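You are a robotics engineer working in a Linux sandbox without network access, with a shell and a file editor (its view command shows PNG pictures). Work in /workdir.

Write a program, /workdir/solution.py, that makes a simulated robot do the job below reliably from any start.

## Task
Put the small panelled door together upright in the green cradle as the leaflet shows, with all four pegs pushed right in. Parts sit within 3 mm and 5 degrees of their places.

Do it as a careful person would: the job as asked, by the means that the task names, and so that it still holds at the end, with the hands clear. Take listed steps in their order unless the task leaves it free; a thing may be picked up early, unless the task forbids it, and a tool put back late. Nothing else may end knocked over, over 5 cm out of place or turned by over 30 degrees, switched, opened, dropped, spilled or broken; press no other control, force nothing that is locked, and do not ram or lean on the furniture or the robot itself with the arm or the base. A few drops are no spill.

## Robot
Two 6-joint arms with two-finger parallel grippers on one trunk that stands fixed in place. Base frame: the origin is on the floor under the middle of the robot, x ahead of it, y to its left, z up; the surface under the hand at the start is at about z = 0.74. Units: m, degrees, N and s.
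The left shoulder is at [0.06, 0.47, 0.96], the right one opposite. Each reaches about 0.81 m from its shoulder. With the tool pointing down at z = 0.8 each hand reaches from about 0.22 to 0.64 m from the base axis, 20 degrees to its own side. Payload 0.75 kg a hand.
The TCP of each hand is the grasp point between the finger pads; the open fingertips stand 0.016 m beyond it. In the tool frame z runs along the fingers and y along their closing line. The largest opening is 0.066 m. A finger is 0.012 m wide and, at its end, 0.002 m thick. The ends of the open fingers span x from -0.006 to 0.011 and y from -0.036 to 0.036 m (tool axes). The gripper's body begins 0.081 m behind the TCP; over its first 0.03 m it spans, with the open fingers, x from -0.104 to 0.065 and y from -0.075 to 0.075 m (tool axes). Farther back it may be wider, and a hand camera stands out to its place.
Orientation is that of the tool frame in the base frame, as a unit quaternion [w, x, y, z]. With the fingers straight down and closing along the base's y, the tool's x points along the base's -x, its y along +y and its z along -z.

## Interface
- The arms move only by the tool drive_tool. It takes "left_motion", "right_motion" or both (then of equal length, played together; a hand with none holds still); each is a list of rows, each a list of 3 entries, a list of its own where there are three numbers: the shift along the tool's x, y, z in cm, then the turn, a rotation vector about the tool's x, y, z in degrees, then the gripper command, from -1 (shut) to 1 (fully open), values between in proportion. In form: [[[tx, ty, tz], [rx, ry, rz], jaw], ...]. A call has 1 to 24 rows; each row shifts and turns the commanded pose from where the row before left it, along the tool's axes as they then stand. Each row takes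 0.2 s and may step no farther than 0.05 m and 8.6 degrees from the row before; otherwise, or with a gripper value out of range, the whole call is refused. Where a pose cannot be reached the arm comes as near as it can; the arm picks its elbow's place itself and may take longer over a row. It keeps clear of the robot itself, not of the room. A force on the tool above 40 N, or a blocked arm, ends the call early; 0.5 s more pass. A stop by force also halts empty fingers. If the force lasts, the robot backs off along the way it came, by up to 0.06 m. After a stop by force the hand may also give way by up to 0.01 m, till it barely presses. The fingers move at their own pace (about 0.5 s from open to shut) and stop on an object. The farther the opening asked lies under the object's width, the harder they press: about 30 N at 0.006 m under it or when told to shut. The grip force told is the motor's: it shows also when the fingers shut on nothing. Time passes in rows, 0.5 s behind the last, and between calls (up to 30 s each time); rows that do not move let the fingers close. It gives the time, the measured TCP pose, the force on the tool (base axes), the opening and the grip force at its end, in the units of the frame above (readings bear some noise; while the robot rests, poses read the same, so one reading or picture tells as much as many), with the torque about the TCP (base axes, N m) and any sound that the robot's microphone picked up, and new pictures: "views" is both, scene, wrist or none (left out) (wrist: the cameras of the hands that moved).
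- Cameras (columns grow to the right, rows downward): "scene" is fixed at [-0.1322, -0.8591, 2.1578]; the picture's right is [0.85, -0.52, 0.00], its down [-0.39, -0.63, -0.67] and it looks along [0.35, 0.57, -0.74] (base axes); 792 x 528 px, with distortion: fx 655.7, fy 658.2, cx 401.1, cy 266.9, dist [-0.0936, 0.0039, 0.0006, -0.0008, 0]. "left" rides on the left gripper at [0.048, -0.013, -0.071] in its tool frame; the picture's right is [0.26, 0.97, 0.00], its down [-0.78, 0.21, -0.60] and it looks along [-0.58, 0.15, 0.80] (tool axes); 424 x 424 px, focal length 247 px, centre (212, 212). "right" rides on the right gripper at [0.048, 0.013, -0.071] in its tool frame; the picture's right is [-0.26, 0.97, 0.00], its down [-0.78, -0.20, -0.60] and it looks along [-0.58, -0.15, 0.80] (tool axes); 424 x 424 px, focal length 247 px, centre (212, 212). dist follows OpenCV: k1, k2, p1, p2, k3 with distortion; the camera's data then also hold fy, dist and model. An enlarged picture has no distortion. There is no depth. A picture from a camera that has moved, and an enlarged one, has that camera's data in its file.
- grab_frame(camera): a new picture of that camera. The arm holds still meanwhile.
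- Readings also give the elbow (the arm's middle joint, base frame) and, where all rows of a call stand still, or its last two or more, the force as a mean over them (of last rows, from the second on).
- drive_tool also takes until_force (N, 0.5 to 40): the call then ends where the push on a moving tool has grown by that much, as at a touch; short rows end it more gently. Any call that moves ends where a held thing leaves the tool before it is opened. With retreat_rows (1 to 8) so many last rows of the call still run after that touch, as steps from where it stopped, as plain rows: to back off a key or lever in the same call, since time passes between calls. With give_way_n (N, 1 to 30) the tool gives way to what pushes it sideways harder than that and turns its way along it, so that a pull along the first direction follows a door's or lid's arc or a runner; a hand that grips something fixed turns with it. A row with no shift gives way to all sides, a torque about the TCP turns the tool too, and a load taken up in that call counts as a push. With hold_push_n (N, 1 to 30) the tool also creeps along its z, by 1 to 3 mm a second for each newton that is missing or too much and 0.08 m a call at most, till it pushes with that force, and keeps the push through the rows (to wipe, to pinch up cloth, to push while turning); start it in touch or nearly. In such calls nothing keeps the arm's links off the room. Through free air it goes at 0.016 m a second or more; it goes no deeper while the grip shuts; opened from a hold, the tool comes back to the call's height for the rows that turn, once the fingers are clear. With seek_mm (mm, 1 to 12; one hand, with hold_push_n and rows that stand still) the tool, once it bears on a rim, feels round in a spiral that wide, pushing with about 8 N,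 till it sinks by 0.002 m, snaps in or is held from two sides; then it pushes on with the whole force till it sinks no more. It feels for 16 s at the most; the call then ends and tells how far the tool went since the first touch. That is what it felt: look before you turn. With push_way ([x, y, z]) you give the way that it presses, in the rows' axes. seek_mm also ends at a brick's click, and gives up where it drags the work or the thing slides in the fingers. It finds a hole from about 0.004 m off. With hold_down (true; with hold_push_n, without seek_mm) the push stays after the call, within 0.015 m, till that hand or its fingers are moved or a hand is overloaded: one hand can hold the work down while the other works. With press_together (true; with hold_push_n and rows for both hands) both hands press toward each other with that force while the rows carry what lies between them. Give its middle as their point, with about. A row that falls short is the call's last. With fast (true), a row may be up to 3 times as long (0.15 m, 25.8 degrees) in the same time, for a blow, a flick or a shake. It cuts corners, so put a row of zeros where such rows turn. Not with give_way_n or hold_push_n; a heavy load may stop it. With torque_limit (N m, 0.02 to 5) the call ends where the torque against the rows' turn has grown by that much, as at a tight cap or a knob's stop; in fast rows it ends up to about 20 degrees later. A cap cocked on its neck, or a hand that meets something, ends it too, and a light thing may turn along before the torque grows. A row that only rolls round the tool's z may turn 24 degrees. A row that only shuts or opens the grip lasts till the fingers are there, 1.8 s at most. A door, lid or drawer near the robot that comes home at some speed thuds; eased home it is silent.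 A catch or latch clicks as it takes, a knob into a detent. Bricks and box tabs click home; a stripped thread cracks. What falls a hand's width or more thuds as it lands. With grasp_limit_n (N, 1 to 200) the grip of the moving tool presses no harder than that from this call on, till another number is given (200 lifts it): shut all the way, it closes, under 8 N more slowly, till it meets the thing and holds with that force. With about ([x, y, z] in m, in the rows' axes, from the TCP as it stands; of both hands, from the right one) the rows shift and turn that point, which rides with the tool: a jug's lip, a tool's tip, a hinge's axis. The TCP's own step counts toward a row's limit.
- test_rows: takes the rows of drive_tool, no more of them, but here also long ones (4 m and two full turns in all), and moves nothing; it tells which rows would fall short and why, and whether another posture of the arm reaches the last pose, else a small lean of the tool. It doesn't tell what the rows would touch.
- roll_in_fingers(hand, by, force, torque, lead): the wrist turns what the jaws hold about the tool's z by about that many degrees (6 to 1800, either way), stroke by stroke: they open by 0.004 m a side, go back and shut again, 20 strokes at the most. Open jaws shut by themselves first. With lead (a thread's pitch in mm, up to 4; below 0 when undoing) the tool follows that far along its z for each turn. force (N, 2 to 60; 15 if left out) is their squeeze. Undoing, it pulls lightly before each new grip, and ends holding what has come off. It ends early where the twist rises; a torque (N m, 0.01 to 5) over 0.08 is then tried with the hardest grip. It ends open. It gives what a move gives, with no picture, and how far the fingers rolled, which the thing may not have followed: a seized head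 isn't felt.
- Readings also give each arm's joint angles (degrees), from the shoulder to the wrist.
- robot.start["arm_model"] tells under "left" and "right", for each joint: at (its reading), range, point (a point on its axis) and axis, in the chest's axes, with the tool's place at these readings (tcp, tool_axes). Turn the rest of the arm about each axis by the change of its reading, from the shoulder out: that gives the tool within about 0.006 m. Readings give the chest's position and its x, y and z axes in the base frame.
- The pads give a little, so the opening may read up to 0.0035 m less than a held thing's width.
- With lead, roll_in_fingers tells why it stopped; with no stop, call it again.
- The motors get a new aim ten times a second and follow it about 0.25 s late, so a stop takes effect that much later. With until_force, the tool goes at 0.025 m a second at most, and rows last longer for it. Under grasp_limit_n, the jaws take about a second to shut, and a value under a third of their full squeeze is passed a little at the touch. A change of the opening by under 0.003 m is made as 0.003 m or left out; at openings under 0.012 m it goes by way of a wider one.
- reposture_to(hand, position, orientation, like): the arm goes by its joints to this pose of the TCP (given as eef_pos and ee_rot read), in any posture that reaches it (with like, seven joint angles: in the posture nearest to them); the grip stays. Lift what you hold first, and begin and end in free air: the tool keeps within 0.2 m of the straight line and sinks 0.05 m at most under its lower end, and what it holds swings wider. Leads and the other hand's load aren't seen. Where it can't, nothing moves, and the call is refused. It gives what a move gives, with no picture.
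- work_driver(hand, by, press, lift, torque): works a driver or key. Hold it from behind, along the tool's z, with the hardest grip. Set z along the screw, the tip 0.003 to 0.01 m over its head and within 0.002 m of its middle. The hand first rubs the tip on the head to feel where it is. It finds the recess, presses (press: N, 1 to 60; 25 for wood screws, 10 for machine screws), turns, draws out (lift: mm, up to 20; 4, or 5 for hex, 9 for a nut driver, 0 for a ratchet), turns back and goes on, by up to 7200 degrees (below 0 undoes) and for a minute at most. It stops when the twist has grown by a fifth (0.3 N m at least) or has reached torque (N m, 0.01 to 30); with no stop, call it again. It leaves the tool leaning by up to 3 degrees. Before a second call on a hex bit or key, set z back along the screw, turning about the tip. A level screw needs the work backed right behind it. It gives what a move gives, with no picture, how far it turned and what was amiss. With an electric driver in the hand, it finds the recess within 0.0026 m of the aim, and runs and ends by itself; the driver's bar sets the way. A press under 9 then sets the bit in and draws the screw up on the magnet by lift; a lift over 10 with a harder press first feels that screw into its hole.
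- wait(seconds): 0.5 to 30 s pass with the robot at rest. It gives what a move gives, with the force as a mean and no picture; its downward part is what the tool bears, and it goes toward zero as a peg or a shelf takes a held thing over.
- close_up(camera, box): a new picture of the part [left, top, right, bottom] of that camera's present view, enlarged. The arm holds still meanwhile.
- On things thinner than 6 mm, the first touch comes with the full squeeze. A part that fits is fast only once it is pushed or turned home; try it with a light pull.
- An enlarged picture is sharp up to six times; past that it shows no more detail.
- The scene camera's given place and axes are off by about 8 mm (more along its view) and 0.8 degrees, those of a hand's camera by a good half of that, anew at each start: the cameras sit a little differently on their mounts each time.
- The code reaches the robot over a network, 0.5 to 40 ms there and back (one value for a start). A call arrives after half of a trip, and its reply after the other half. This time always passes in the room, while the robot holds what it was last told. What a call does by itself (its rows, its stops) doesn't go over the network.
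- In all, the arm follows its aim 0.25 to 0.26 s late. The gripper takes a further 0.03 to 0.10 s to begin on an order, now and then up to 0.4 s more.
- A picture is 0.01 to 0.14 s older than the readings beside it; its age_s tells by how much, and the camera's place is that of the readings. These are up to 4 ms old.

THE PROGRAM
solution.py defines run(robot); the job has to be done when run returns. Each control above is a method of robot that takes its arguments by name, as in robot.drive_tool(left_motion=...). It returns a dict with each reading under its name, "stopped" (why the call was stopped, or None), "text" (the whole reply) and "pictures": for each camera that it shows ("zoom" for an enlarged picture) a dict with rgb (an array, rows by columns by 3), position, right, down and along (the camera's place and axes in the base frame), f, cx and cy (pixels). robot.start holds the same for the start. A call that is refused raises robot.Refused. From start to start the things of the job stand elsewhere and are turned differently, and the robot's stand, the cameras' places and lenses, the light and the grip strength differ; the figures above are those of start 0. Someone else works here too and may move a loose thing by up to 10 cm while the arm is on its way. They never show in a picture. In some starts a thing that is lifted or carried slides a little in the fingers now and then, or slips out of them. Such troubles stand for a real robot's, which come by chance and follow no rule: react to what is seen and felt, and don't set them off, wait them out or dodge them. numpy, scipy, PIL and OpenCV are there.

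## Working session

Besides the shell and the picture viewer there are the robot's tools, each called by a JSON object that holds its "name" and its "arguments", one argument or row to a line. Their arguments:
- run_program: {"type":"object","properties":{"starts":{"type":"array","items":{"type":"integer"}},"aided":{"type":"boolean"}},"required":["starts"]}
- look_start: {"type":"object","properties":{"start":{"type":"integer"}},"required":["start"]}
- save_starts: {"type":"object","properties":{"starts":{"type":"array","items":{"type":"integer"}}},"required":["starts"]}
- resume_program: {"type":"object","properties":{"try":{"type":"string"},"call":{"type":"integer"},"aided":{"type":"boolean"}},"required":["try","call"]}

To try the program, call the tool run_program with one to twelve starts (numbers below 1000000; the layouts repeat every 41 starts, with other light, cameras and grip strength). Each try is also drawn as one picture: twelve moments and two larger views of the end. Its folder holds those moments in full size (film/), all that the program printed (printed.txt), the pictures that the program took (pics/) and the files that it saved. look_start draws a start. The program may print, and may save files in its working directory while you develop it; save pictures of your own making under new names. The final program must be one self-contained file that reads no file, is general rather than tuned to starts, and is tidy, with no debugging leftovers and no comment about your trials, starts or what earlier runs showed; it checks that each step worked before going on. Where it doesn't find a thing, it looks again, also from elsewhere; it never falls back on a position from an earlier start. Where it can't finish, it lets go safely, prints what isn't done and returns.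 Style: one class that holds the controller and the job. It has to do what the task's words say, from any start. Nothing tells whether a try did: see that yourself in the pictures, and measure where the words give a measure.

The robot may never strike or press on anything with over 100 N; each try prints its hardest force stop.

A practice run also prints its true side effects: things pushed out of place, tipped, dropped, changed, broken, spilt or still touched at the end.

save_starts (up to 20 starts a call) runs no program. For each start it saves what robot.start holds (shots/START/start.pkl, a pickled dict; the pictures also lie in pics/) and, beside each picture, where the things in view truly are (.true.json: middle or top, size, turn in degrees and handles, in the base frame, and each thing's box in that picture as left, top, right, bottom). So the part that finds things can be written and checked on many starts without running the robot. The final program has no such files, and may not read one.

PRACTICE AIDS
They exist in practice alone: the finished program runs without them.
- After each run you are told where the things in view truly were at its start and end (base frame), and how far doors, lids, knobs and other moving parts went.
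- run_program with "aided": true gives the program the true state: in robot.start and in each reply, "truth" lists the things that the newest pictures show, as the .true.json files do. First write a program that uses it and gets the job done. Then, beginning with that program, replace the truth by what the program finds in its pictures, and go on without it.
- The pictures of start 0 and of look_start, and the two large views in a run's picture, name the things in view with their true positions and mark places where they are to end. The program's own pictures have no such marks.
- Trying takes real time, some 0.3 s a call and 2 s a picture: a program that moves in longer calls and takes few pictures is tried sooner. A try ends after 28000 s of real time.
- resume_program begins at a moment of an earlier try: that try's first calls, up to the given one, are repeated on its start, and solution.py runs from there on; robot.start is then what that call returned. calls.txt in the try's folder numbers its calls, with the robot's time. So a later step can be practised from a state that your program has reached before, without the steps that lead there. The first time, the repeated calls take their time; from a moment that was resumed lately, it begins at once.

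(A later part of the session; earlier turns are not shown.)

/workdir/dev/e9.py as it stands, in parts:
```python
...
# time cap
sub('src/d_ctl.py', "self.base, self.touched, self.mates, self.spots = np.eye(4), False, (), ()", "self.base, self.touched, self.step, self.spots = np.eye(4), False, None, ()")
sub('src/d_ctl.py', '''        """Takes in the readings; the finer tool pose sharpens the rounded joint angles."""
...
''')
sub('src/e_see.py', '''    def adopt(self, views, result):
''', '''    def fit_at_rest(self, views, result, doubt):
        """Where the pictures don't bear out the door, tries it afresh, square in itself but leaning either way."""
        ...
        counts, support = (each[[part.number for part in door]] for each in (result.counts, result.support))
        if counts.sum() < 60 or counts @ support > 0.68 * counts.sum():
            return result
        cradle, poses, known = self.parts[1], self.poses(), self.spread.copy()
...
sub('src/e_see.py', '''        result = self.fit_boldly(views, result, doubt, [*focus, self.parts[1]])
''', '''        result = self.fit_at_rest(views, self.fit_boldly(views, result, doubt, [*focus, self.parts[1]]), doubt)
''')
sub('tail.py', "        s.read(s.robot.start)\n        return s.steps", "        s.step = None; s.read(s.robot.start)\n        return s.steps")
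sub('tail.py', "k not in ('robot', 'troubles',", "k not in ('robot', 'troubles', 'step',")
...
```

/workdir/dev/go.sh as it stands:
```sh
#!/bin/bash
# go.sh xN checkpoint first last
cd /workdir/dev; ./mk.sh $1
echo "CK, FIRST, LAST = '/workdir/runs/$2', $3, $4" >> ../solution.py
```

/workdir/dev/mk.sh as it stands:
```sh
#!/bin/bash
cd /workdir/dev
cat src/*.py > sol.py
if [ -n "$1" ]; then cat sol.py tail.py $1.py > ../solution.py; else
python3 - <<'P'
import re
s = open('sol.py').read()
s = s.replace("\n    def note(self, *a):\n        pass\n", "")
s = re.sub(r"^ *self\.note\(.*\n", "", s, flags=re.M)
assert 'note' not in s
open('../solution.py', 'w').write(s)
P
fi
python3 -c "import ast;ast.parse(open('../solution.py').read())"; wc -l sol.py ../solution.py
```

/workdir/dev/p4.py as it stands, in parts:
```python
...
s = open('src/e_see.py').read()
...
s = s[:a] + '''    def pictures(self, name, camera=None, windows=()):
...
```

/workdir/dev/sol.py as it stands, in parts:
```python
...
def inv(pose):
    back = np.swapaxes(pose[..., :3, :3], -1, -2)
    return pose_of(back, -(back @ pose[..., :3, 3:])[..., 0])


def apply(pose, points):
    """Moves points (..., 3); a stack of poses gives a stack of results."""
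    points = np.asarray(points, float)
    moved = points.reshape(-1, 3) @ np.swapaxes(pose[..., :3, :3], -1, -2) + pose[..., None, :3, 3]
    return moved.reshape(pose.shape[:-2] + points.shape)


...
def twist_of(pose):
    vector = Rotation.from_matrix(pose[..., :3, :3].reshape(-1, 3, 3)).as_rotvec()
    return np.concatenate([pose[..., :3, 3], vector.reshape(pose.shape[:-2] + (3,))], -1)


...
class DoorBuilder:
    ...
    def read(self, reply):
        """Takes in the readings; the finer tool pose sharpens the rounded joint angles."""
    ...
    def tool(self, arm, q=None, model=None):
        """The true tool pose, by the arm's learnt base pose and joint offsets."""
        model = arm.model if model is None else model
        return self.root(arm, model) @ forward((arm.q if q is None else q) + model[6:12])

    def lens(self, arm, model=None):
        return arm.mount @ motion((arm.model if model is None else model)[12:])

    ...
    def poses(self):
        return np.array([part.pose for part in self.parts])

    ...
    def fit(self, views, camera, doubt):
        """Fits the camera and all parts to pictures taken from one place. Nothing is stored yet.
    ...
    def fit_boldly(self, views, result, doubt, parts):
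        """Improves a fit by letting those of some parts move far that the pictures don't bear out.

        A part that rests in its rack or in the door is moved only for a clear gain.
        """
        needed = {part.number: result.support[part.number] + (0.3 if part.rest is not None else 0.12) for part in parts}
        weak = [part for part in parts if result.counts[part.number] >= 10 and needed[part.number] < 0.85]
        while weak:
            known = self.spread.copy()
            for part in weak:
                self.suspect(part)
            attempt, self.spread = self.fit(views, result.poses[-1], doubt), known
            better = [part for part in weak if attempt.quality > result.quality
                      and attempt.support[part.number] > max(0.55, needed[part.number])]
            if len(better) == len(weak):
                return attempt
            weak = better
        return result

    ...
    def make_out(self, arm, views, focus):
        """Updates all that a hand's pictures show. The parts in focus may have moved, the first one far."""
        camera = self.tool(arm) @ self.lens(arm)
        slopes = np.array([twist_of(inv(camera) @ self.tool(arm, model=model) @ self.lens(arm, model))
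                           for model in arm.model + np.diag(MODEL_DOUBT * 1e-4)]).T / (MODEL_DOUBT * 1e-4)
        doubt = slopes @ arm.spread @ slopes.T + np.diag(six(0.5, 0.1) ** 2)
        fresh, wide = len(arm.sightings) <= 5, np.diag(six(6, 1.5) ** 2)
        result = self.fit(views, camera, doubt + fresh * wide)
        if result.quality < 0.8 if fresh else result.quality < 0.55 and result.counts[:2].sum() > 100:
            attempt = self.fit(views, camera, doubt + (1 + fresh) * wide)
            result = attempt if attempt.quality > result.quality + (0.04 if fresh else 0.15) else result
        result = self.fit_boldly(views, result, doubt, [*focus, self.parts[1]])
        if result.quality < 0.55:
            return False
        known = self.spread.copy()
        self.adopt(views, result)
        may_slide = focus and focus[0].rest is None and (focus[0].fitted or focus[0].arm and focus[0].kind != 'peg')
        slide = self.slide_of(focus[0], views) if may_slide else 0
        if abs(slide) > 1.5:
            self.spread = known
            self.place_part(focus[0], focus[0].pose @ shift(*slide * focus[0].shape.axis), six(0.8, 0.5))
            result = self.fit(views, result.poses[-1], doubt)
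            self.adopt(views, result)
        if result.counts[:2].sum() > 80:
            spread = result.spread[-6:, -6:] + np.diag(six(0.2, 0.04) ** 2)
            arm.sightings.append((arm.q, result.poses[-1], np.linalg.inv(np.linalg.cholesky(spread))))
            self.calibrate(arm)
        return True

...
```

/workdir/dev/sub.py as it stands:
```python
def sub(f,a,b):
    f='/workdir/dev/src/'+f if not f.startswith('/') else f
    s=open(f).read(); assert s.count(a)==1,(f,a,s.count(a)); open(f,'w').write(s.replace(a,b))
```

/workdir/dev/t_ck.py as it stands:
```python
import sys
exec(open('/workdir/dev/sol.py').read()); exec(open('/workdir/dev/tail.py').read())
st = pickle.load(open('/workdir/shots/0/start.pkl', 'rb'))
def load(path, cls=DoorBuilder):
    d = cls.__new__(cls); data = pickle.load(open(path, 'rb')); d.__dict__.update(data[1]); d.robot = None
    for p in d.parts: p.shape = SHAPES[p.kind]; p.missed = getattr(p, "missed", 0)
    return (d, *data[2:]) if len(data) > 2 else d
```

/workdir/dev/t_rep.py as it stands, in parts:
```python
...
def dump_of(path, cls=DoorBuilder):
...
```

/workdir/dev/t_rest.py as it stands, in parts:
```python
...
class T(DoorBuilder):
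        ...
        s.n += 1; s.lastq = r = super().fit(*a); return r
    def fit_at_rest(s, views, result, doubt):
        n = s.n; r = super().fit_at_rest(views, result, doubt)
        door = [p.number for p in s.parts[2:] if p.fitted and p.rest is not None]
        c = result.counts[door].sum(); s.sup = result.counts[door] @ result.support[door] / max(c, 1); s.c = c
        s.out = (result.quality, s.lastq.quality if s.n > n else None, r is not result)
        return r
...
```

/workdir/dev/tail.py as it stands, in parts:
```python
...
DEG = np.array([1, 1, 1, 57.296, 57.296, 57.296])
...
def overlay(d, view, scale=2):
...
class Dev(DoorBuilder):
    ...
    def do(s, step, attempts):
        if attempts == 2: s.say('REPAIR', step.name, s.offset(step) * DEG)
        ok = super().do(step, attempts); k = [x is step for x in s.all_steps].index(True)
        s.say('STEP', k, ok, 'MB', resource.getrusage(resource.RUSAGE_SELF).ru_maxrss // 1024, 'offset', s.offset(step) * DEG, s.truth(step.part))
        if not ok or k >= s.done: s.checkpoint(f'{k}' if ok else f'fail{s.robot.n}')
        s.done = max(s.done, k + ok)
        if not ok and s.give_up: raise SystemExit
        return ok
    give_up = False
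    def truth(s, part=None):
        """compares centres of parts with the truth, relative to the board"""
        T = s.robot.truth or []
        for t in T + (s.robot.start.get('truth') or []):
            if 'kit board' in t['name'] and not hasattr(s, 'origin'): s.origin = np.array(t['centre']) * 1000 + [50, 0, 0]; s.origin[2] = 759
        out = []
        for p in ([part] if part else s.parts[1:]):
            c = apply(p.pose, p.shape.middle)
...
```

```bash
cd /workdir/dev; sed -i "s#sub('src/#sub('#; s#sub('tail.py'#sub('../tail.py'#" e9.py; python3 e9.py; cat src/*.py > sol.py; grep -n "Bag" src/a_geo.py | head -3;  time OMP_NUM_THREADS=1 python3 t_rest.py 033_start60:700:790
```

```text
9:from types import SimpleNamespace as Bag
19
ns/033_start60/fit0705.pk sees/inspect/lower True 821 0.87 (np.float64(0.8747585318737917), None, False) [4.6 3.5] [5.4 3.9]
ns/033_start60/fit0710.pk sees/examine/take_stock True 1014 0.77 (np.float64(0.736862342988977), None, False) [5.4 3.9] [5.4 3.7]
ns/033_start60/fit0716.pk sees/take/take True 824 0.47 (np.float64(0.534536891679748), np.float64(0.8488273523594235), True) [5.4 3.7] [1.1 1.1]
ns/033_start60/fit0719.pk sees/examine/take_stock True 1046 0.89 (np.float64(0.8285979357532179), None, False) [5.4 3.7] [5.3 4.1]
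ns/033_start60/fit0722.pk sees/take/take True 806 0.46 (np.float64(0.5317257173649458), np.float64(0.8489198202116861), True) [5.3 4.1] [1.2 1.4]
ns/033_start60/fit0725.pk sees/examine/take_stock True 1062 0.69 (np.float64(0.6967968939577762), None, False) [5.3 4.1] [3.6 3.5]
ns/033_start60/fit0729.pk sees/take/take True 825 0.66 (np.float64(0.6212760168684525), np.float64(0.8424250607615444), True) [3.6 3.5] [2.8 2.1]
ns/033_start60/fit0732.pk sees/examine/take_stock True 1082 0.68 (np.float64(0.7114816128650816), np.float64(0.8699789753236686), True) [3.  3.8] [2.1 1.9]
ns/033_start60/fit0735.pk sees/take/take True 993 0.45 (np.float64(0.498263265061683), np.float64(0.7489093553078033), True) [2.8 3.3] [2.4 1.8]
ns/033_start60/fit0740.pk sees/examine/take_stock True 848 0.88 (np.float64(0.9108012103670566), None, False) [2.8 3.3] [2.7 3. ]
ns/033_start60/fit0745.pk sees/examine/take_stock True 641 0.87 (np.float64(0.8761154247305595), None, False) [2.7 3. ] [1.5 2.3]
ns/033_start60/fit0749.pk sees/examine/take_stock True 684 0.93 (np.float64(0.9073477956613019), None, False) [1.5 2.3] [1.4 2. ]
ns/033_start60/fit0752.pk sees/examine/take_stock True 716 0.88 (np.float64(0.8573260286746702), None, False) [1.4 2. ] [2.  1.9]
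ns/033_start60/fit0755.pk sees/take/take True 609 0.84 (np.float64(0.7894940629839958), None, False) [2.  1.9] [1.9 1.9]
ns/033_start60/fit0764.pk sees/inspect/approach True 270 0.92 (np.float64(0.8285163776493254), None, False) [1.8 1.7] [2.  1.4]
ns/033_start60/fit0767.pk sees/inspect/lower True 208 0.92 (np.float64(0.8541729436577273), None, False) [1.9 1.3] [5.1 3. ]
ns/033_start60/fit0771.pk sees/attempt/attempt True 296 0.94 (np.float64(0.7087281795511221), None, False) [4.6 2.7] [1. 2.]
ns/033_start60/fit0776.pk sees/take/take True 0 0.0 (np.float64(0.8709070380127959), None, False) [1. 2.] [1. 2.]
ns/033_start60/fit0789.pk sees/inspect/approach True 277 0.94 (np.float64(0.8981443298969072), None, False) [1.  1.8] [-0.3  1.6]
real	0m13.842s
user	0m24.885s
sys	0m0.850s
```

```bash
cd /workdir/dev; cat > e10.py <<'E'
from sub import sub
sub('e_see.py', "def fit_at_rest(self, views, result, doubt):", "def fit_at_rest(self, views, result, camera, doubt):")
sub('e_see.py', "        if counts.sum() < 60 or counts @ support > 0.68 * counts.sum():\n", "        if counts.sum() < 60 or min(counts @ support / counts.sum(), result.quality) > 0.76:\n")
sub('e_see.py', '''        attempt, self.spread = self.fit(views, result.poses[-1], doubt), known
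        for part in door:
''', '''        attempt, self.spread = self.fit(views, camera, doubt), known
        for part in door:
''')
sub('e_see.py', '''        result = self.fit_at_rest(views, self.fit_boldly(views, result, doubt, [*focus, self.parts[1]]), doubt)
''', '''        result = self.fit_boldly(views, result, doubt, [*focus, self.parts[1]])
        result = self.fit_at_rest(views, result, camera, doubt)
''')
sub('../tail.py', "def fit_at_rest(s, views, result, doubt):\n        n = s.nfit; r = super().fit_at_rest(views, result, doubt)", "def fit_at_rest(s, views, result, *a):\n        n = s.nfit; r = super().fit_at_rest(views, result, *a)")
sub('../t_rest.py', "def fit_at_rest(s, views, result, doubt):\n        n = s.n; r = super().fit_at_rest(views, result, doubt)", "def fit_at_rest(s, views, result, *a):\n        n = s.n; r = super().fit_at_rest(views, result, *a)")
sub('../t_rest.py', "s.out = (result.quality, s.lastq.quality if s.n > n else None, r is not result)", "s.out = (round(float(result.quality), 2), round(float(s.lastq.quality), 2) if s.n > n else None, r is not result)")
E
python3 e10.py; cat src/*.py > sol.py; time OMP_NUM_THREADS=1 python3 t_rest.py 033_start60:500:900 033_start56:100:900 033_start82:100:900 033_start59:100:900 033_start57:560:900 | cut -c8-150
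```

```text
start60/fit0619.pk inspect/approach/fit_top_rail True 214 0.72 (0.83, 0.87, False) [0.4 1. ] [0.4 1. ]
start60/fit0646.pk inspect/fit_top_rail/attempt True 191 0.61 (0.62, 0.88, True) [ 0.2 -0.3] [1.1 1.4]
start60/fit0655.pk inspect/lower/fit_top_rail True 202 0.71 (0.74, 0.81, True) [-0.5 -1.3] [0.2 0.7]
start60/fit0660.pk sees/attempt/attempt True 977 0.72 (0.79, 0.82, False) [-0.4 -0.9] [0.4 0.1]
start60/fit0710.pk sees/examine/take_stock True 1014 0.77 (0.74, 0.8, True) [5.4 3.9] [1.5 1.7]
start60/fit0716.pk sees/take/take True 824 0.47 (0.53, 0.82, True) [5.4 3.7] [1. 1.]
start60/fit0722.pk sees/take/take True 806 0.46 (0.53, 0.79, True) [5.3 4.1] [0.8 0.8]
start60/fit0725.pk sees/examine/take_stock True 1062 0.69 (0.7, 0.84, True) [5.3 4.1] [1.6 1. ]
start60/fit0729.pk sees/take/take True 825 0.66 (0.62, 0.73, True) [3.6 3.5] [2.3 1.7]
start60/fit0732.pk sees/examine/take_stock True 1082 0.68 (0.71, 0.88, True) [3.  3.8] [1.6 1.1]
start60/fit0735.pk sees/take/take True 993 0.45 (0.5, 0.75, True) [2.8 3.3] [0.3 1. ]
start60/fit0771.pk sees/attempt/attempt True 296 0.94 (0.71, 0.71, False) [4.6 2.7] [1. 2.]
start60/fit0810.pk sees/examine/take_stock True 810 0.86 (0.75, 0.86, True) [0.5 1.3] [1.9 2.1]
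start56/fit0273.pk sees/take/take True 66 0.56 (0.94, 0.96, False) [0.5 1.1] [0.5 0.7]
start56/fit0567.pk inspect/approach/fit_top_rail True 569 0.74 (0.85, 0.9, False) [1.  1.5] [1.1 1.5]
start56/fit0574.pk inspect/approach/fit_top_rail True 190 0.61 (0.87, 0.94, True) [1.1 1.4] [1.2 1.4]
start56/fit0586.pk inspect/fit_top_rail/attempt True 144 0.65 (0.84, 0.89, False) [1.9 1.4] [2.  1.5]
start56/fit0593.pk inspect/fit_top_rail/attempt True 141 0.64 (0.84, 0.89, False) [2.4 1.7] [2.3 1.7]
start56/fit0601.pk inspect/lower/fit_top_rail True 135 0.61 (0.84, 0.91, True) [1.9 1.1] [2.9 2.7]
start82/fit0355.pk sees/take/take True 63 0.51 (0.79, 0.8, False) [1.5 1.1] [1.3 1.1]
start82/fit0408.pk sees/take/take True 61 0.61 (0.91, 0.91, False) [1.8 1.1] [0.9 1. ]
start82/fit0491.pk inspect/approach/fit_light_panel True 434 0.75 (0.77, 0.78, False) [1.2 1.5] [1.3 1.6]
start82/fit0561.pk sees/inspect/fit_top_rail True 1072 0.71 (0.81, 0.79, False) [1.2 1.2] [0.6 1.8]
start82/fit0588.pk sees/attempt/attempt True 971 0.69 (0.74, 0.79, False) [-1.3  1.1] [1.2 0.3]
start59/fit0337.pk sees/take/take True 82 0.71 (0.89, 0.9, False) [1.5 1.7] [1.4 1.2]
start59/fit0592.pk inspect/approach/fit_light_panel True 401 0.71 (0.78, 0.97, True) [0.8 0.7] [0.7 0.6]
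start59/fit0673.pk inspect/approach/fit_top_rail True 283 0.76 (0.88, 0.83, False) [1.2 0.8] [1.2 0.8]
start59/fit0696.pk inspect/fit_top_rail/attempt True 178 0.71 (0.9, 0.88, False) [1.4 0.7] [1.3 0.7]
start59/fit0704.pk inspect/lower/fit_top_rail True 120 0.66 (0.89, 0.9, False) [2.8 0.9] [2.8 0.9]
start59/fit0709.pk sees/attempt/attempt True 792 0.54 (0.66, 0.77, True) [2.5 0.8] [ 0.4 -0. ]
start59/fit0757.pk sees/attempt/attempt True 1352 0.75 (0.76, 0.86, True) [2.6 1. ] [1.  0.7]
start57/fit0592.pk inspect/approach/fit_top_rail True 273 0.54 (0.56, 0.57, False) [1.4 0.9] [1.5 1. ]
start57/fit0609.pk inspect/fit_top_rail/attempt True 145 0.71 (0.82, 0.85, False) [2.4 1. ] [2.5 1.3]
start57/fit0616.pk sees/inspect/enter True 954 0.63 (0.78, 0.66, False) [2.3 1.1] [2.  0.7]
start57/fit0618.pk inspect/enter/fit_top_rail True 246 0.57 (0.76, 0.85, True) [2.  0.7] [-0.4  0.2]
start57/fit0625.pk sees/inspect/fit_top_rail True 920 0.7 (0.81, 0.71, False) [2.2 1.1] [2.1 1.2]
start57/fit0627.pk inspect/fit_top_rail/attempt True 116 0.72 (0.9, 0.91, False) [2.1 1.2] [1.9 1.1]
start57/fit0638.pk sees/inspect/enter False 702 0.33 (0.44, 0.55, True) [1.8 1. ] [1.8 1. ]
start57/fit0649.pk sees/inspect/enter True 736 0.82 (0.75, 0.66, False) [1.6 0.9] [1.3 1. ]
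start57/fit0651.pk inspect/enter/fit_top_rail False 400 0.6 (0.54, 0.45, False) [1.3 1. ] [1.3 1. ]
start57/fit0760.pk sees/inspect/lower True 695 0.75 (0.75, 0.88, True) [0.9 0.3] [3.  0.7]
real	3m45.636s
user	7m2.192s
sys	0m7.855s
```

```bash
cd /workdir/dev; awk '/\[560 /,/\[627 /' ../runs/033_start57/log.txt | cut -c1-210 | head -60
```

```text
[560 t=1221 r=979] CHECKPOINT 9
[560 t=1221 r=979] plan top rail  cost 3.4 lift 0 dt=0.3 [('left', 20.0, array([ 0., 15.,  9.]), array([ 0.  , -0.61, -0.79]))] None
[566 t=1236 r=987] look left True q=0.87 n=1 dt=0.3 cam [-0.16  0.69 -0.12 -0.09  0.09 -0.03] weak {} 
        focus 0.83 [-0.01 -0.01 -0.   -0.   -0.   -0.  ] sd [0.04 0.05 0.04 0.02 0.03 0.02]
[574 t=1253 r=996] take left top rail support 0.8319296960789755 opening 19.2 [-1.06 -0.    0.02 -0.   -0.31 -0.  ]
[583 t=1272 r=1012] look right True q=0.87 n=1 dt=1.8 cam [ 0.21 -0.02  0.08 -0.02  0.02 -0.03] weak {} 
        focus 1.0 [ 0.32 -0.1   0.31 -0.35  0.12  0.36] sd [0.27 0.24 0.16 0.07 0.09 0.06]
[585 t=1272 r=1015] look left True q=0.87 n=1 dt=0.4 cam [-0.26  0.7   0.1   0.07  0.04 -0.2 ] weak {}
[590 t=1282 r=1025] SLIDE top rail -2.5
[590 t=1282 r=1025] look right True q=0.80 n=3 dt=2.6 cam [ 0.25  0.34  0.27  0.04 -0.03  0.03] weak {} 
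        focus 0.65 [-1.69  1.2   0.11  0.12 -0.26  0.4 ] sd [0.18 0.27 0.25 0.09 0.11 0.06]
[592 t=1282 r=1029] look left True q=0.56 n=2 dt=1.3 cam [ 1.22  0.12  0.39 -0.   -0.02 -0.13] weak {'board0': 0.21, 'cradle1': 0.37, 'bottom rail2': 0.3, 'muntin6': 0.51, 'panel8': 0.36}
[595 t=1292 r=1035]     hover [ 0.18 -1.61 -3.27  0.25  0.1  -0.21] F [ 9.6 -6.8  1.6] w 19.2
[596 t=1294 r=1037]     press [ 1.1  -2.12 -3.16  0.09  0.02 -0.09] F [10.7 -7.3  1.2] w 19.2
[604 t=1310 r=1055]     shifted [ 0.37  0.37  0.23  0.06 -0.2   0.16] F [ 0.5 -1.4 -0.5] w 19.2
[607 t=1310 r=1059] look right True q=0.85 n=2 dt=2.3 cam [-0.2  -0.02  0.02  0.01  0.05 -0.02] weak {'stile5': 0.55} 
        focus 0.94 [ 0.32  0.01 -1.07  0.04  0.03  0.  ] sd [0.21 0.21 0.16 0.06 0.07 0.04]
[609 t=1310 r=1064] look left True q=0.82 n=2 dt=1.3 cam [ 0.56  0.38  0.59 -0.01  0.   -0.34] weak {'muntin6': 0.42}
[611 t=1318 r=1070]     hover [ 0.16 -0.13  1.2  -0.28  0.   -0.08] F [-4.6  3.  -3.4] w 19.2
[612 t=1320 r=1072]     press [ 0.64 -0.92 -0.08 -0.73 -0.32 -0.09] F [ 7.1 -3.9  1.9] w 19.2
[616 t=1322 r=1078] look right True q=0.78 n=3 dt=2.6 cam [ 0.39  0.35  0.09  0.05 -0.01  0.02] weak {'stile4': 0.31, 'panel10': 0.4} 
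        focus 0.94 [-0.    0.29  1.78 -5.28 -0.16 -0.19] sd [0.27 0.27 0.17 0.04 0.1  0.04]
[618 t=1322 r=1083] look left True q=0.76 n=1 dt=0.3 cam [ 0.1   0.85  0.82 -0.07 -0.07 -0.22] weak {'stile4': 0.39}
[622 t=1336 r=1097]     level [ 0.85 -2.48  8.3  -0.81 -0.65  0.43] F [ 8.3 -5.3  7. ] w 19.2
[625 t=1336 r=1100] look right True q=0.81 n=2 dt=1.9 cam [ 1.59  0.19  0.27  0.01 -0.17  0.08] weak {'muntin6': 0.36, 'peg14': 0.5} 
        focus 0.93 [ 0.7   1.22  2.98 -7.93  0.01  0.04] sd [0.17 0.24 0.12 0.03 0.09 0.04]
[627 t=1336 r=1103] look left True q=0.90 n=1 dt=0.3 cam [-0.68  0.57  0.2  -0.16  0.16 -0.11] weak {}
```

View /workdir/runs/033_start57/L0592.jpg

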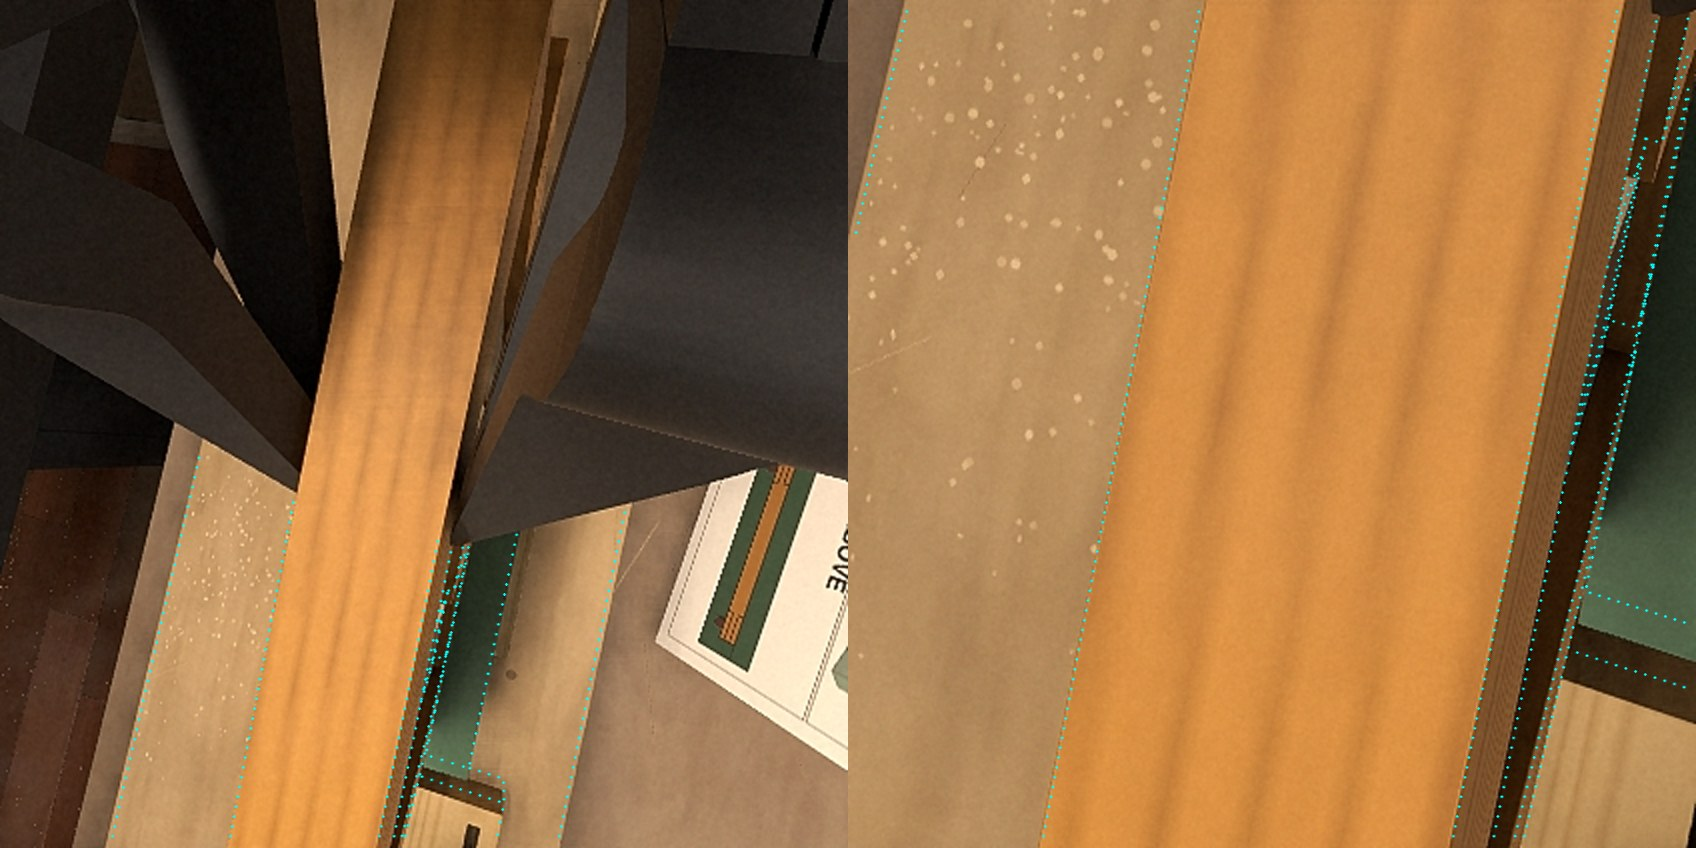

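```bash
cd /workdir/dev; sed -i 's/^    give_up = False/    give_up = True/' tail.py; ./go.sh x5 033_start58/ck_9.pk 10 12
```

```text
  2123 sol.py
  2296 ../solution.py
  4419 total
```

{"name": "resume_program", "arguments": {
  "try": "033_start58",
  "call": 604,
  "aided": true
}}

```text
start 58: the program ran to its end; ended at 1603 s after 153 calls; force stops 0; side effects: none; picture: runs/034_start58/film.png
truly, at the start (base frame, m): wide bottom rail middle [0.47, 0.07, 0.781], turned -90.0 degrees; narrow top rail middle [0.405, 0.07, 0.777], turned -90.0 degrees; oak stile middle [0.61, 0.42, 0.864], turned -90.0 degrees; oak stile middle [0.61, 0.345, 0.864], turned -90.0 degrees; oak muntin middle [0.61, 0.275, 0.832], turned -90.0 degrees; walnut panel middle [0.54, -0.155, 0.833], turned -90.0 degrees; maple panel middle [0.54, -0.245, 0.833], turned -90.0 degrees; maple panel middle [0.62, -0.155, 0.833], turned -90.0 degrees; walnut panel middle [0.62, -0.245, 0.833], turned -90.0 degrees; walnut peg middle [0.48, 0.405, 0.775], turned -90.0 degrees; walnut peg middle [0.48, 0.355, 0.775], turned -90.0 degrees; walnut peg middle [0.48, 0.305, 0.775], turned -90.0 degrees; walnut peg middle [0.48, 0.255, 0.775], turned -90.0 degrees; oak drawer pull middle [0.455, -0.64, 0.754], turned 87.0 degrees; walnut candle block middle [0.535, -0.65, 0.754], turned 98.0 degrees; beech door wedge middle [0.62, -0.64, 0.754], turned 94.0 degrees
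truly, at the end (base frame, m): wide bottom rail middle [0.571, 0.07, 0.817], turned -90.0 degrees; narrow top rail middle [0.57, 0.069, 0.987], turned -90.0 degrees; oak stile middle [0.57, -0.038, 0.9], turned 90.0 degrees; oak stile middle [0.571, 0.177, 0.9], turned -90.0 degrees; oak muntin middle [0.571, 0.07, 0.904], turned -90.0 degrees; walnut panel middle [0.571, -0.006, 0.904], turned -90.0 degrees; maple panel middle [0.57, 0.039, 0.904], turned -90.0 degrees; maple panel middle [0.571, 0.099, 0.904], turned 90.0 degrees; walnut panel middle [0.571, 0.145, 0.904], turned -90.0 degrees; walnut peg middle [0.564, 0.177, 0.987], turned 88.0 degrees; walnut peg middle [0.563, 0.177, 0.817], turned -72.0 degrees; door cradle middle [0.571, 0.07, 0.797], turned -90.0 degrees; panelled door kit board middle [0.52, 0.07, 0.767], turned -90.0 degrees; panelled door leaflet middle [0.842, 0.164, 0.873], turned -85.0 degrees
```

```bash
cd /workdir/dev; cut -c1-200 ../runs/034_start58/log.txt | grep -v "^        focus" | head -90
```

```text
[604 t=1306 r=2] plan top rail  cost 11.7 lift 0 dt=1.7 [('left', 20.0, array([ 0., 45., 27.]), array([ 0.  , -0.79, -0.61]))] None
[609 t=1321 r=10] look left True q=0.91 n=1 dt=0.4 cam [-0.06 -0.15 -0.3   0.06  0.04  0.05] weak {} 
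[615 t=1334 r=16] take left top rail support 0.8768853033992395 opening 19.099999999999998 [-0.38  0.    0.04 -0.   -0.06  0.  ]
[626 t=1368 r=40] look right True q=0.84 n=1 dt=2.3 cam [ 0.1  -0.06 -0.07 -0.02 -0.05  0.03] weak {'peg13': 0.54} 
[628 t=1368 r=44] AT REST 0.85 -> 0.88 False
[628 t=1368 r=44] look left True q=0.85 n=2 dt=1.7 cam [-0.15  0.28  0.17 -0.01  0.04 -0.12] weak {}
[632 t=1377 r=52] look right True q=0.88 n=1 dt=2.3 cam [ 0.01 -0.05  0.17  0.01 -0.05  0.03] weak {} 
[634 t=1377 r=56] AT REST 0.67 -> 0.93 True
[634 t=1377 r=56] look left True q=0.93 n=2 dt=1.4 cam [ 0.03  0.64  0.69 -0.08 -0.04 -0.09] weak {}
[637 t=1386 r=60]     hover [ 0.99 -0.28  2.59  0.14 -0.08  0.19] F [ 7.  -2.8  1.2] w 19.1
[638 t=1388 r=61]     press [ 2.1  -0.6   0.34  0.05 -0.19  0.27] F [ 4.8 -1.5  0.9] w 19.1
[642 t=1390 r=66] look right True q=0.90 n=2 dt=2.9 cam [ 0.08 -0.46  0.12 -0.05  0.    0.04] weak {} 
[644 t=1390 r=69] look left True q=0.92 n=1 dt=0.5 cam [-0.2   0.59  0.41 -0.1   0.04 -0.03] weak {}
[647 t=1399 r=73]     hover [ 2.06 -0.09 -0.81 -0.07  0.01  0.26] F [ 8.5 -3.6  1.1] w 19.1
[648 t=1400 r=74]     press [ 1.37 -0.14 -2.58 -0.16  0.05  0.23] F [13.5 -4.7  1.9] w 19.1
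[651 t=1406 r=80]     shifted [-0.7   0.33  0.64 -0.08  0.04  0.18] F [ 2.6 -1.2  0.5] w 19.1
[654 t=1406 r=84] look right True q=0.83 n=1 dt=2.4 cam [ 0.47 -0.38  0.12 -0.07  0.   -0.05] weak {} 
[656 t=1406 r=88] AT REST 0.61 -> 0.75 True
[656 t=1406 r=89] look left True q=0.75 n=2 dt=1.4 cam [ 0.04  0.56  0.13 -0.01 -0.23 -0.11] weak {}
[659 t=1416 r=95]     hover [ 0.45  0.02 -1.19 -0.05  0.1   0.36] F [ 9.3 -3.5  1. ] w 19.1
[660 t=1418 r=97]     press [ 0.2   0.29 -5.78  0.03  0.18  0.25] F [ 8.7 -4.1  1.1] w 19.1
[663 t=1426 r=105]     level [-0.23 -0.07  0.37  0.14 -0.01 -0.11] F [ 0.9  0.5 -3. ] w 19.1
[666 t=1426 r=109] look right True q=0.88 n=2 dt=2.7 cam [ 0.14 -0.54  0.51 -0.02  0.01  0.03] weak {} 
[668 t=1426 r=114] AT REST 0.77 -> 0.89 True
[668 t=1426 r=114] look left True q=0.89 n=2 dt=1.4 cam [-0.31  0.2   0.34  0.01  0.04 -0.07] weak {}
[669 t=1432 r=117]     hover [ 0.29  0.02  2.66  0.15 -0.26 -0.1 ] F [ 2.3 -0.2 -0.7] w 19.1
[670 t=1434 r=119]     press [ 0.69  0.24 -2.1   0.24 -0.24  0.16] F [ 6.6 -2.3  0.2] w 19.1
[671 t=1436 r=122]     lowered [-0.12 -0.23 -0.65 -0.13  0.3   0.17] F [-4.   1.9 -2.2] w 19.1
[674 t=1436 r=124] look right True q=0.85 n=1 dt=1.5 cam [ 0.1  -0.37  0.31 -0.04  0.05 -0.02] weak {} 
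[676 t=1436 r=128] look left True q=0.87 n=2 dt=1.3 cam [-0.26  0.31  0.25 -0.   -0.01 -0.01] weak {}
[681 t=1445 r=134] look right True q=0.85 n=1 dt=1.7 cam [-0.09 -0.08  0.1  -0.    0.01  0.01] weak {'peg13': 0.54} 
[681 t=1445 r=134] STEP 10 True MB 238 offset [ 0.22 -0.03 -0.1   0.03  0.07  0.05] top rail true [  1.   0. 228.] yaw -90.0 tilt 90 est-true [-0.04 -0.4  -0.1 ] rot [ 0.03  0.07 -0.03]
[682 t=1448 r=135] CHECKPOINT 10
[682 t=1448 r=136] plan right upper peg  cost 8.7 lift 0 dt=1.1 [('left', 14.0, array([ 2., -1., 22.]), array([ 0.12, -0.05, -0.99]))] None
[688 t=1460 r=143] look left True q=0.86 n=1 dt=0.2 cam [-0.3   0.15  0.18  0.03  0.05 -0.03] weak {} 
[694 t=1474 r=149] take left peg support 0.7573270808820947 opening 12.5 [-0.82 -0.   -0.34  0.   -0.29  0.  ]
[702 t=1496 r=165] look right True q=0.87 n=1 dt=1.3 cam [ 0.26  0.14 -0.29  0.07 -0.03  0.01] weak {} 
[705 t=1501 r=170] look right True q=0.87 n=1 dt=0.4 cam [ 0.09  0.26  0.08 -0.   -0.01 -0.04] weak {} 
[708 t=1507 r=174]     hover [-2.19 -0.42  0.7  -0.22 -0.04 -0.15] F [ 2.1 -2.8 -0.5] w 12.5
[709 t=1509 r=176]     press [ 1.76 -1.04  0.1   0.04 -0.02 -0.22] F [-4.7  9.4  0.8] w 12.5
[710 t=1511 r=178]     press [ 0.37 -2.73  0.96  0.05 -0.06 -0.29] F [-7.2  8.   2.3] w 12.5
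[711 t=1513 r=180]     press [ 3.35 -1.12  0.92  0.16  0.11 -0.25] F [-1.1  1.6 -0.9] w 12.5
[714 t=1519 r=187]     lowered [ 0.92 -1.06  0.7  -0.06 -0.04 -0.26] F [-4.6  8.3  1.8] w 12.5
[716 t=1519 r=188] look right True q=0.88 n=1 dt=0.4 cam [-0.04  0.16 -0.03 -0.02 -0.05 -0.  ] weak {'bottom rail2': 0.4} 
[720 t=1526 r=193] look right True q=0.87 n=1 dt=1.3 cam [ 0.09  0.32 -0.04  0.01 -0.01 -0.03] weak {'bottom rail2': 0.49} 
[720 t=1526 r=193] STEP 11 True MB 238 offset [-0.35  0.23  0.65  0.19 -2.57  0.  ] peg true [  -7. -107.  228.] yaw -72.0 tilt 93 est-true [ 0.1  -0.18 -0.41] rot [  0.71 -92.59   0.37]
[721 t=1528 r=194] CHECKPOINT 11
[721 t=1528 r=196] plan left upper peg  cost 8.3 lift 0 dt=1.3 [('left', 14.0, array([ 0.,  0., 22.]), array([ 0.,  0., -1.]))] None
[727 t=1542 r=203] look left True q=0.92 n=1 dt=0.3 cam [-0.42 -0.23  0.2   0.01  0.03 -0.03] weak {} 
[732 t=1553 r=209] take left peg support 0.8407407407303613 opening 12.5 [ 0.19 -0.   -0.16  0.   -0.09 -0.  ]
[740 t=1575 r=226] look right True q=0.87 n=1 dt=1.1 cam [ 0.09  0.01  0.06  0.    0.02 -0.1 ] weak {} 
[743 t=1579 r=231] look right True q=0.91 n=1 dt=0.6 cam [ 0.06  0.04  0.01  0.    0.   -0.06] weak {} 
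[746 t=1586 r=235]     hover [-1.92  0.12 -0.03  0.12  0.07  0.11] F [ 1.4 -1.2 -0.2] w 12.5
[747 t=1588 r=237]     press [ 3.62 -0.35 -0.38 -0.16  0.02  0.02] F [-4.   3.3  1. ] w 12.5
[748 t=1590 r=239]     press [ 2.96 -0.29 -0.08 -0.11 -0.12 -0.05] F [-3.9  3.9  1.3] w 12.5
[749 t=1592 r=243]     lowered [ 1.28  0.2  -0.03 -0.19 -0.13 -0.17] F [-3.8  3.7  0.7] w 12.5
[751 t=1592 r=244] look right True q=0.91 n=1 dt=0.4 cam [-0.14 -0.11  0.11  0.02 -0.01 -0.04] weak {} 
[755 t=1598 r=251] look right True q=0.88 n=2 dt=2.4 cam [-0.05  0.04 -0.01  0.02  0.01 -0.01] weak {} 
[755 t=1598 r=251] STEP 12 True MB 238 offset [-0.24  0.05  0.31  0.83 -1.98  0.  ] peg true [ -6. 107. 228.] yaw 88.0 tilt 93 est-true [-0.47 -0.   -0.24] rot [  1.16 -92.08   0.88]
[756 t=1602 r=252] CHECKPOINT 12
```

```bash
cd /workdir/dev; cat > t_rest2.py <<'E'
exec(open('/workdir/dev/t_rep.py').read().split("if __name__")[0])
class N(DoorBuilder):
    def fit_at_rest(s, views, result, *a): s.r = result; return result
class R(DoorBuilder):
    def fit_at_rest(s, *a): s.r = super().fit_at_rest(*a); return s.r
for f in sys.argv[1:]:
  ims = []
  for cls in (N, R):
    d, arm, views, focus, ctx = dump_of('/workdir/runs/' + f, cls)
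    cam = d.tool(arm) @ d.lens(arm); was = d.poses()
    d.make_out(arm, views, focus)
    print(f, cls.__name__, round(d.r.quality, 2), twist_of(inv(cam) @ d.r.poses[-1]) * DEG)
    print('   support', np.round(d.r.support[:11], 2), d.r.counts[:11])
    for P in (was, d.poses()): print('   tops', *[np.round(apply(P[k], (0, 0, 205 if k < 6 else 140))[:2], 1) for k in range(4, 11)], 'rail', *np.round(apply(P[3], [(0, -107, 0), (0, 107, 0)]), 1))
    ims.append(np.hstack([overlay(d, v, 2) for v in views]))
  Image.fromarray(np.vstack(ims)).save('/workdir/m.png')
E
python3 t_rest2.py 034_start58/fit0656.pk 034_start58/fit0668.pk 033_start60/fit0646.pk 034_start58/fit0634.pk
```

```text
034_start58/fit0656.pk N 0.61 [-0.16  0.35  0.58 -0.09 -0.21  0.2 ]
   support [0.66 0.82 1.   0.76 0.3  0.   0.5  0.   0.   0.   0.  ] [161  23   5 290 186   0   8   0   0   0   0]
   tops [   0.6 -108.7] [  1.3 113.5] [0.6 0.2] [  0.2 -75.9] [  0.  -31.1] [-0.2 27.7] [ 0.2 74.6] rail [   1.  -105.2  237.8] [  1.8 108.4 250.8]
   tops [   0.9 -108.4] [  1.5 113.6] [0.8 0.4] [  0.5 -75.7] [  0.2 -31. ] [ 0.  27.9] [ 0.4 74.7] rail [   1.3 -105.3  237.9] [  1.9 108.3 250.9]
034_start58/fit0656.pk R 0.75 [ 0.04  0.56  0.13 -0.01 -0.23 -0.11]
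   support [0.97 0.82 1.   0.7  0.66 0.   0.96 0.   0.   0.   0.  ] [162  23   6 291 215   0   8   0   0   0   0]
   tops [   0.6 -108.7] [  1.3 113.5] [0.6 0.2] [  0.2 -75.9] [  0.  -31.1] [-0.2 27.7] [ 0.2 74.6] rail [   1.  -105.2  237.8] [  1.8 108.4 250.8]
   tops [   1.9 -107. ] [  1.3 107. ] [ 0.7 -0.4] [  1.2 -76.2] [  1.  -29.9] [ 1.  28.7] [ 0.9 75.5] rail [   1.2 -105.2  237.8] [  2.  108.4 250.8]
034_start58/fit0668.pk N 0.77 [-0.41  0.29  0.37  0.01  0.05 -0.03]
   support [0.98 0.87 0.8  0.84 0.5  0.   0.84 0.   0.   0.   0.  ] [156  32   5 290 161   0  12   0   0   0   0]
   tops [   0.8 -108.4] [  1.7 107.3] [0.9 0.3] [  1.1 -76.2] [  0.7 -29.9] [ 0.8 28.7] [ 0.6 75.5] rail [   1.3 -107.2  221. ] [  1.3 106.8 221.7]
   tops [   0.9 -108.3] [  1.7 107.3] [0.9 0.4] [  1.1 -76.2] [  0.8 -29.9] [ 0.8 28.7] [ 0.7 75.5] rail [   1.3 -107.4  221.1] [  1.3 106.6 221.8]
034_start58/fit0668.pk R 0.89 [-0.31  0.2   0.34  0.01  0.04 -0.07]
   support [0.98 0.79 1.   0.86 0.93 0.   0.83 0.   0.   0.   0.  ] [156  29   4 290 157   0  13   0   0   0   0]
   tops [   0.8 -108.4] [  1.7 107.3] [0.9 0.3] [  1.1 -76.2] [  0.7 -29.9] [ 0.8 28.7] [ 0.6 75.5] rail [   1.3 -107.2  221. ] [  1.3 106.8 221.7]
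   tops [   1.2 -106.9] [  1.4 107.1] [ 1.  -0.4] [  1.3 -76.1] [  1.1 -29.8] [ 1.1 28.8] [ 1.  75.6] rail [   1.2 -107.3  221.1] [  1.3 106.7 221.7]
033_start60/fit0646.pk N 0.62 [ 0.31  0.08  0.29  0.08 -0.05 -0.03]
   support [0.59 0.81 0.93 0.6  0.46 0.   0.58 0.   0.   0.   0.  ] [168 147  55 277 103   0  33   0   0   0   0]
   tops [   0.2 -108.2] [ -0.3 107.4] [0.6 0.1] [ -0.5 -75.4] [  0.6 -30.2] [ 0.2 29.5] [ 0.5 74.8] rail [   0.3 -107.8  219.4] [ -0.4 106.2 220.2]
   tops [   0.3 -108.1] [ -0.1 107.5] [0.8 0. ] [ -0.4 -75.3] [  0.7 -30.1] [ 0.3 29.5] [ 0.6 74.9] rail [   0.3 -107.9  219.5] [ -0.3 106.1 220.2]
033_start60/fit0646.pk R 0.88 [-0.05  0.16 -0.1   0.06  0.03 -0.02]
   support [1.   0.87 0.94 0.83 0.79 0.   1.   0.   0.   0.   0.  ] [168 112  33 275  98   0  43   0   0   0   0]
   tops [   0.2 -108.2] [ -0.3 107.4] [0.6 0.1] [ -0.5 -75.4] [  0.6 -30.2] [ 0.2 29.5] [ 0.5 74.8] rail [   0.3 -107.8  219.4] [ -0.4 106.2 220.2]
   tops [   1.2 -107. ] [  1.5 106.8] [ 1.3 -1.4] [  0.9 -76. ] [  0.7 -29.6] [ 0.7 29.2] [ 0.9 75.5] rail [   0.3 -107.8  219.5] [ -0.3 106.2 220.2]
034_start58/fit0634.pk N 0.67 [ 0.14  0.41  0.37 -0.1  -0.05 -0.2 ]
   support [1.   0.83 1.   0.76 0.33 0.   0.   0.   0.   0.   0.  ] [157  21   4 291 221   0   6   0   0   0   0]
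   tops [   0.8 -107.9] [  0.6 106.9] [ 0.9 -0.2] [  0.9 -76.1] [  0.7 -31.1] [ 0.5 28.9] [ 0.4 73.7] rail [   0.2 -102.9  251.7] [ -0.5 110.7 265.9]
   tops [   0.8 -107.9] [  0.7 106.9] [ 0.9 -0.2] [  0.9 -76.1] [  0.6 -31.1] [ 0.6 28.9] [ 0.4 73.7] rail [   0.2 -102.8  251.7] [ -0.4 110.7 265.9]
034_start58/fit0634.pk R 0.93 [ 0.03  0.64  0.69 -0.08 -0.04 -0.09]
   support [1.   0.81 0.8  0.99 0.87 0.   0.71 0.   0.   0.   0.  ] [157  21   5 291 221   0   7   0   0   0   0]
   tops [   0.8 -107.9] [  0.6 106.9] [ 0.9 -0.2] [  0.9 -76.1] [  0.7 -31.1] [ 0.5 28.9] [ 0.4 73.7] rail [   0.2 -102.9  251.7] [ -0.5 110.7 265.9]
   tops [   0.4 -107.3] [  1.1 106.9] [ 1.1 -0.7] [  1.  -76.3] [  0.8 -30. ] [ 0.9 28.6] [ 0.8 75.4] rail [   0.3 -102.9  251.7] [ -0.4 110.6 266. ]
```

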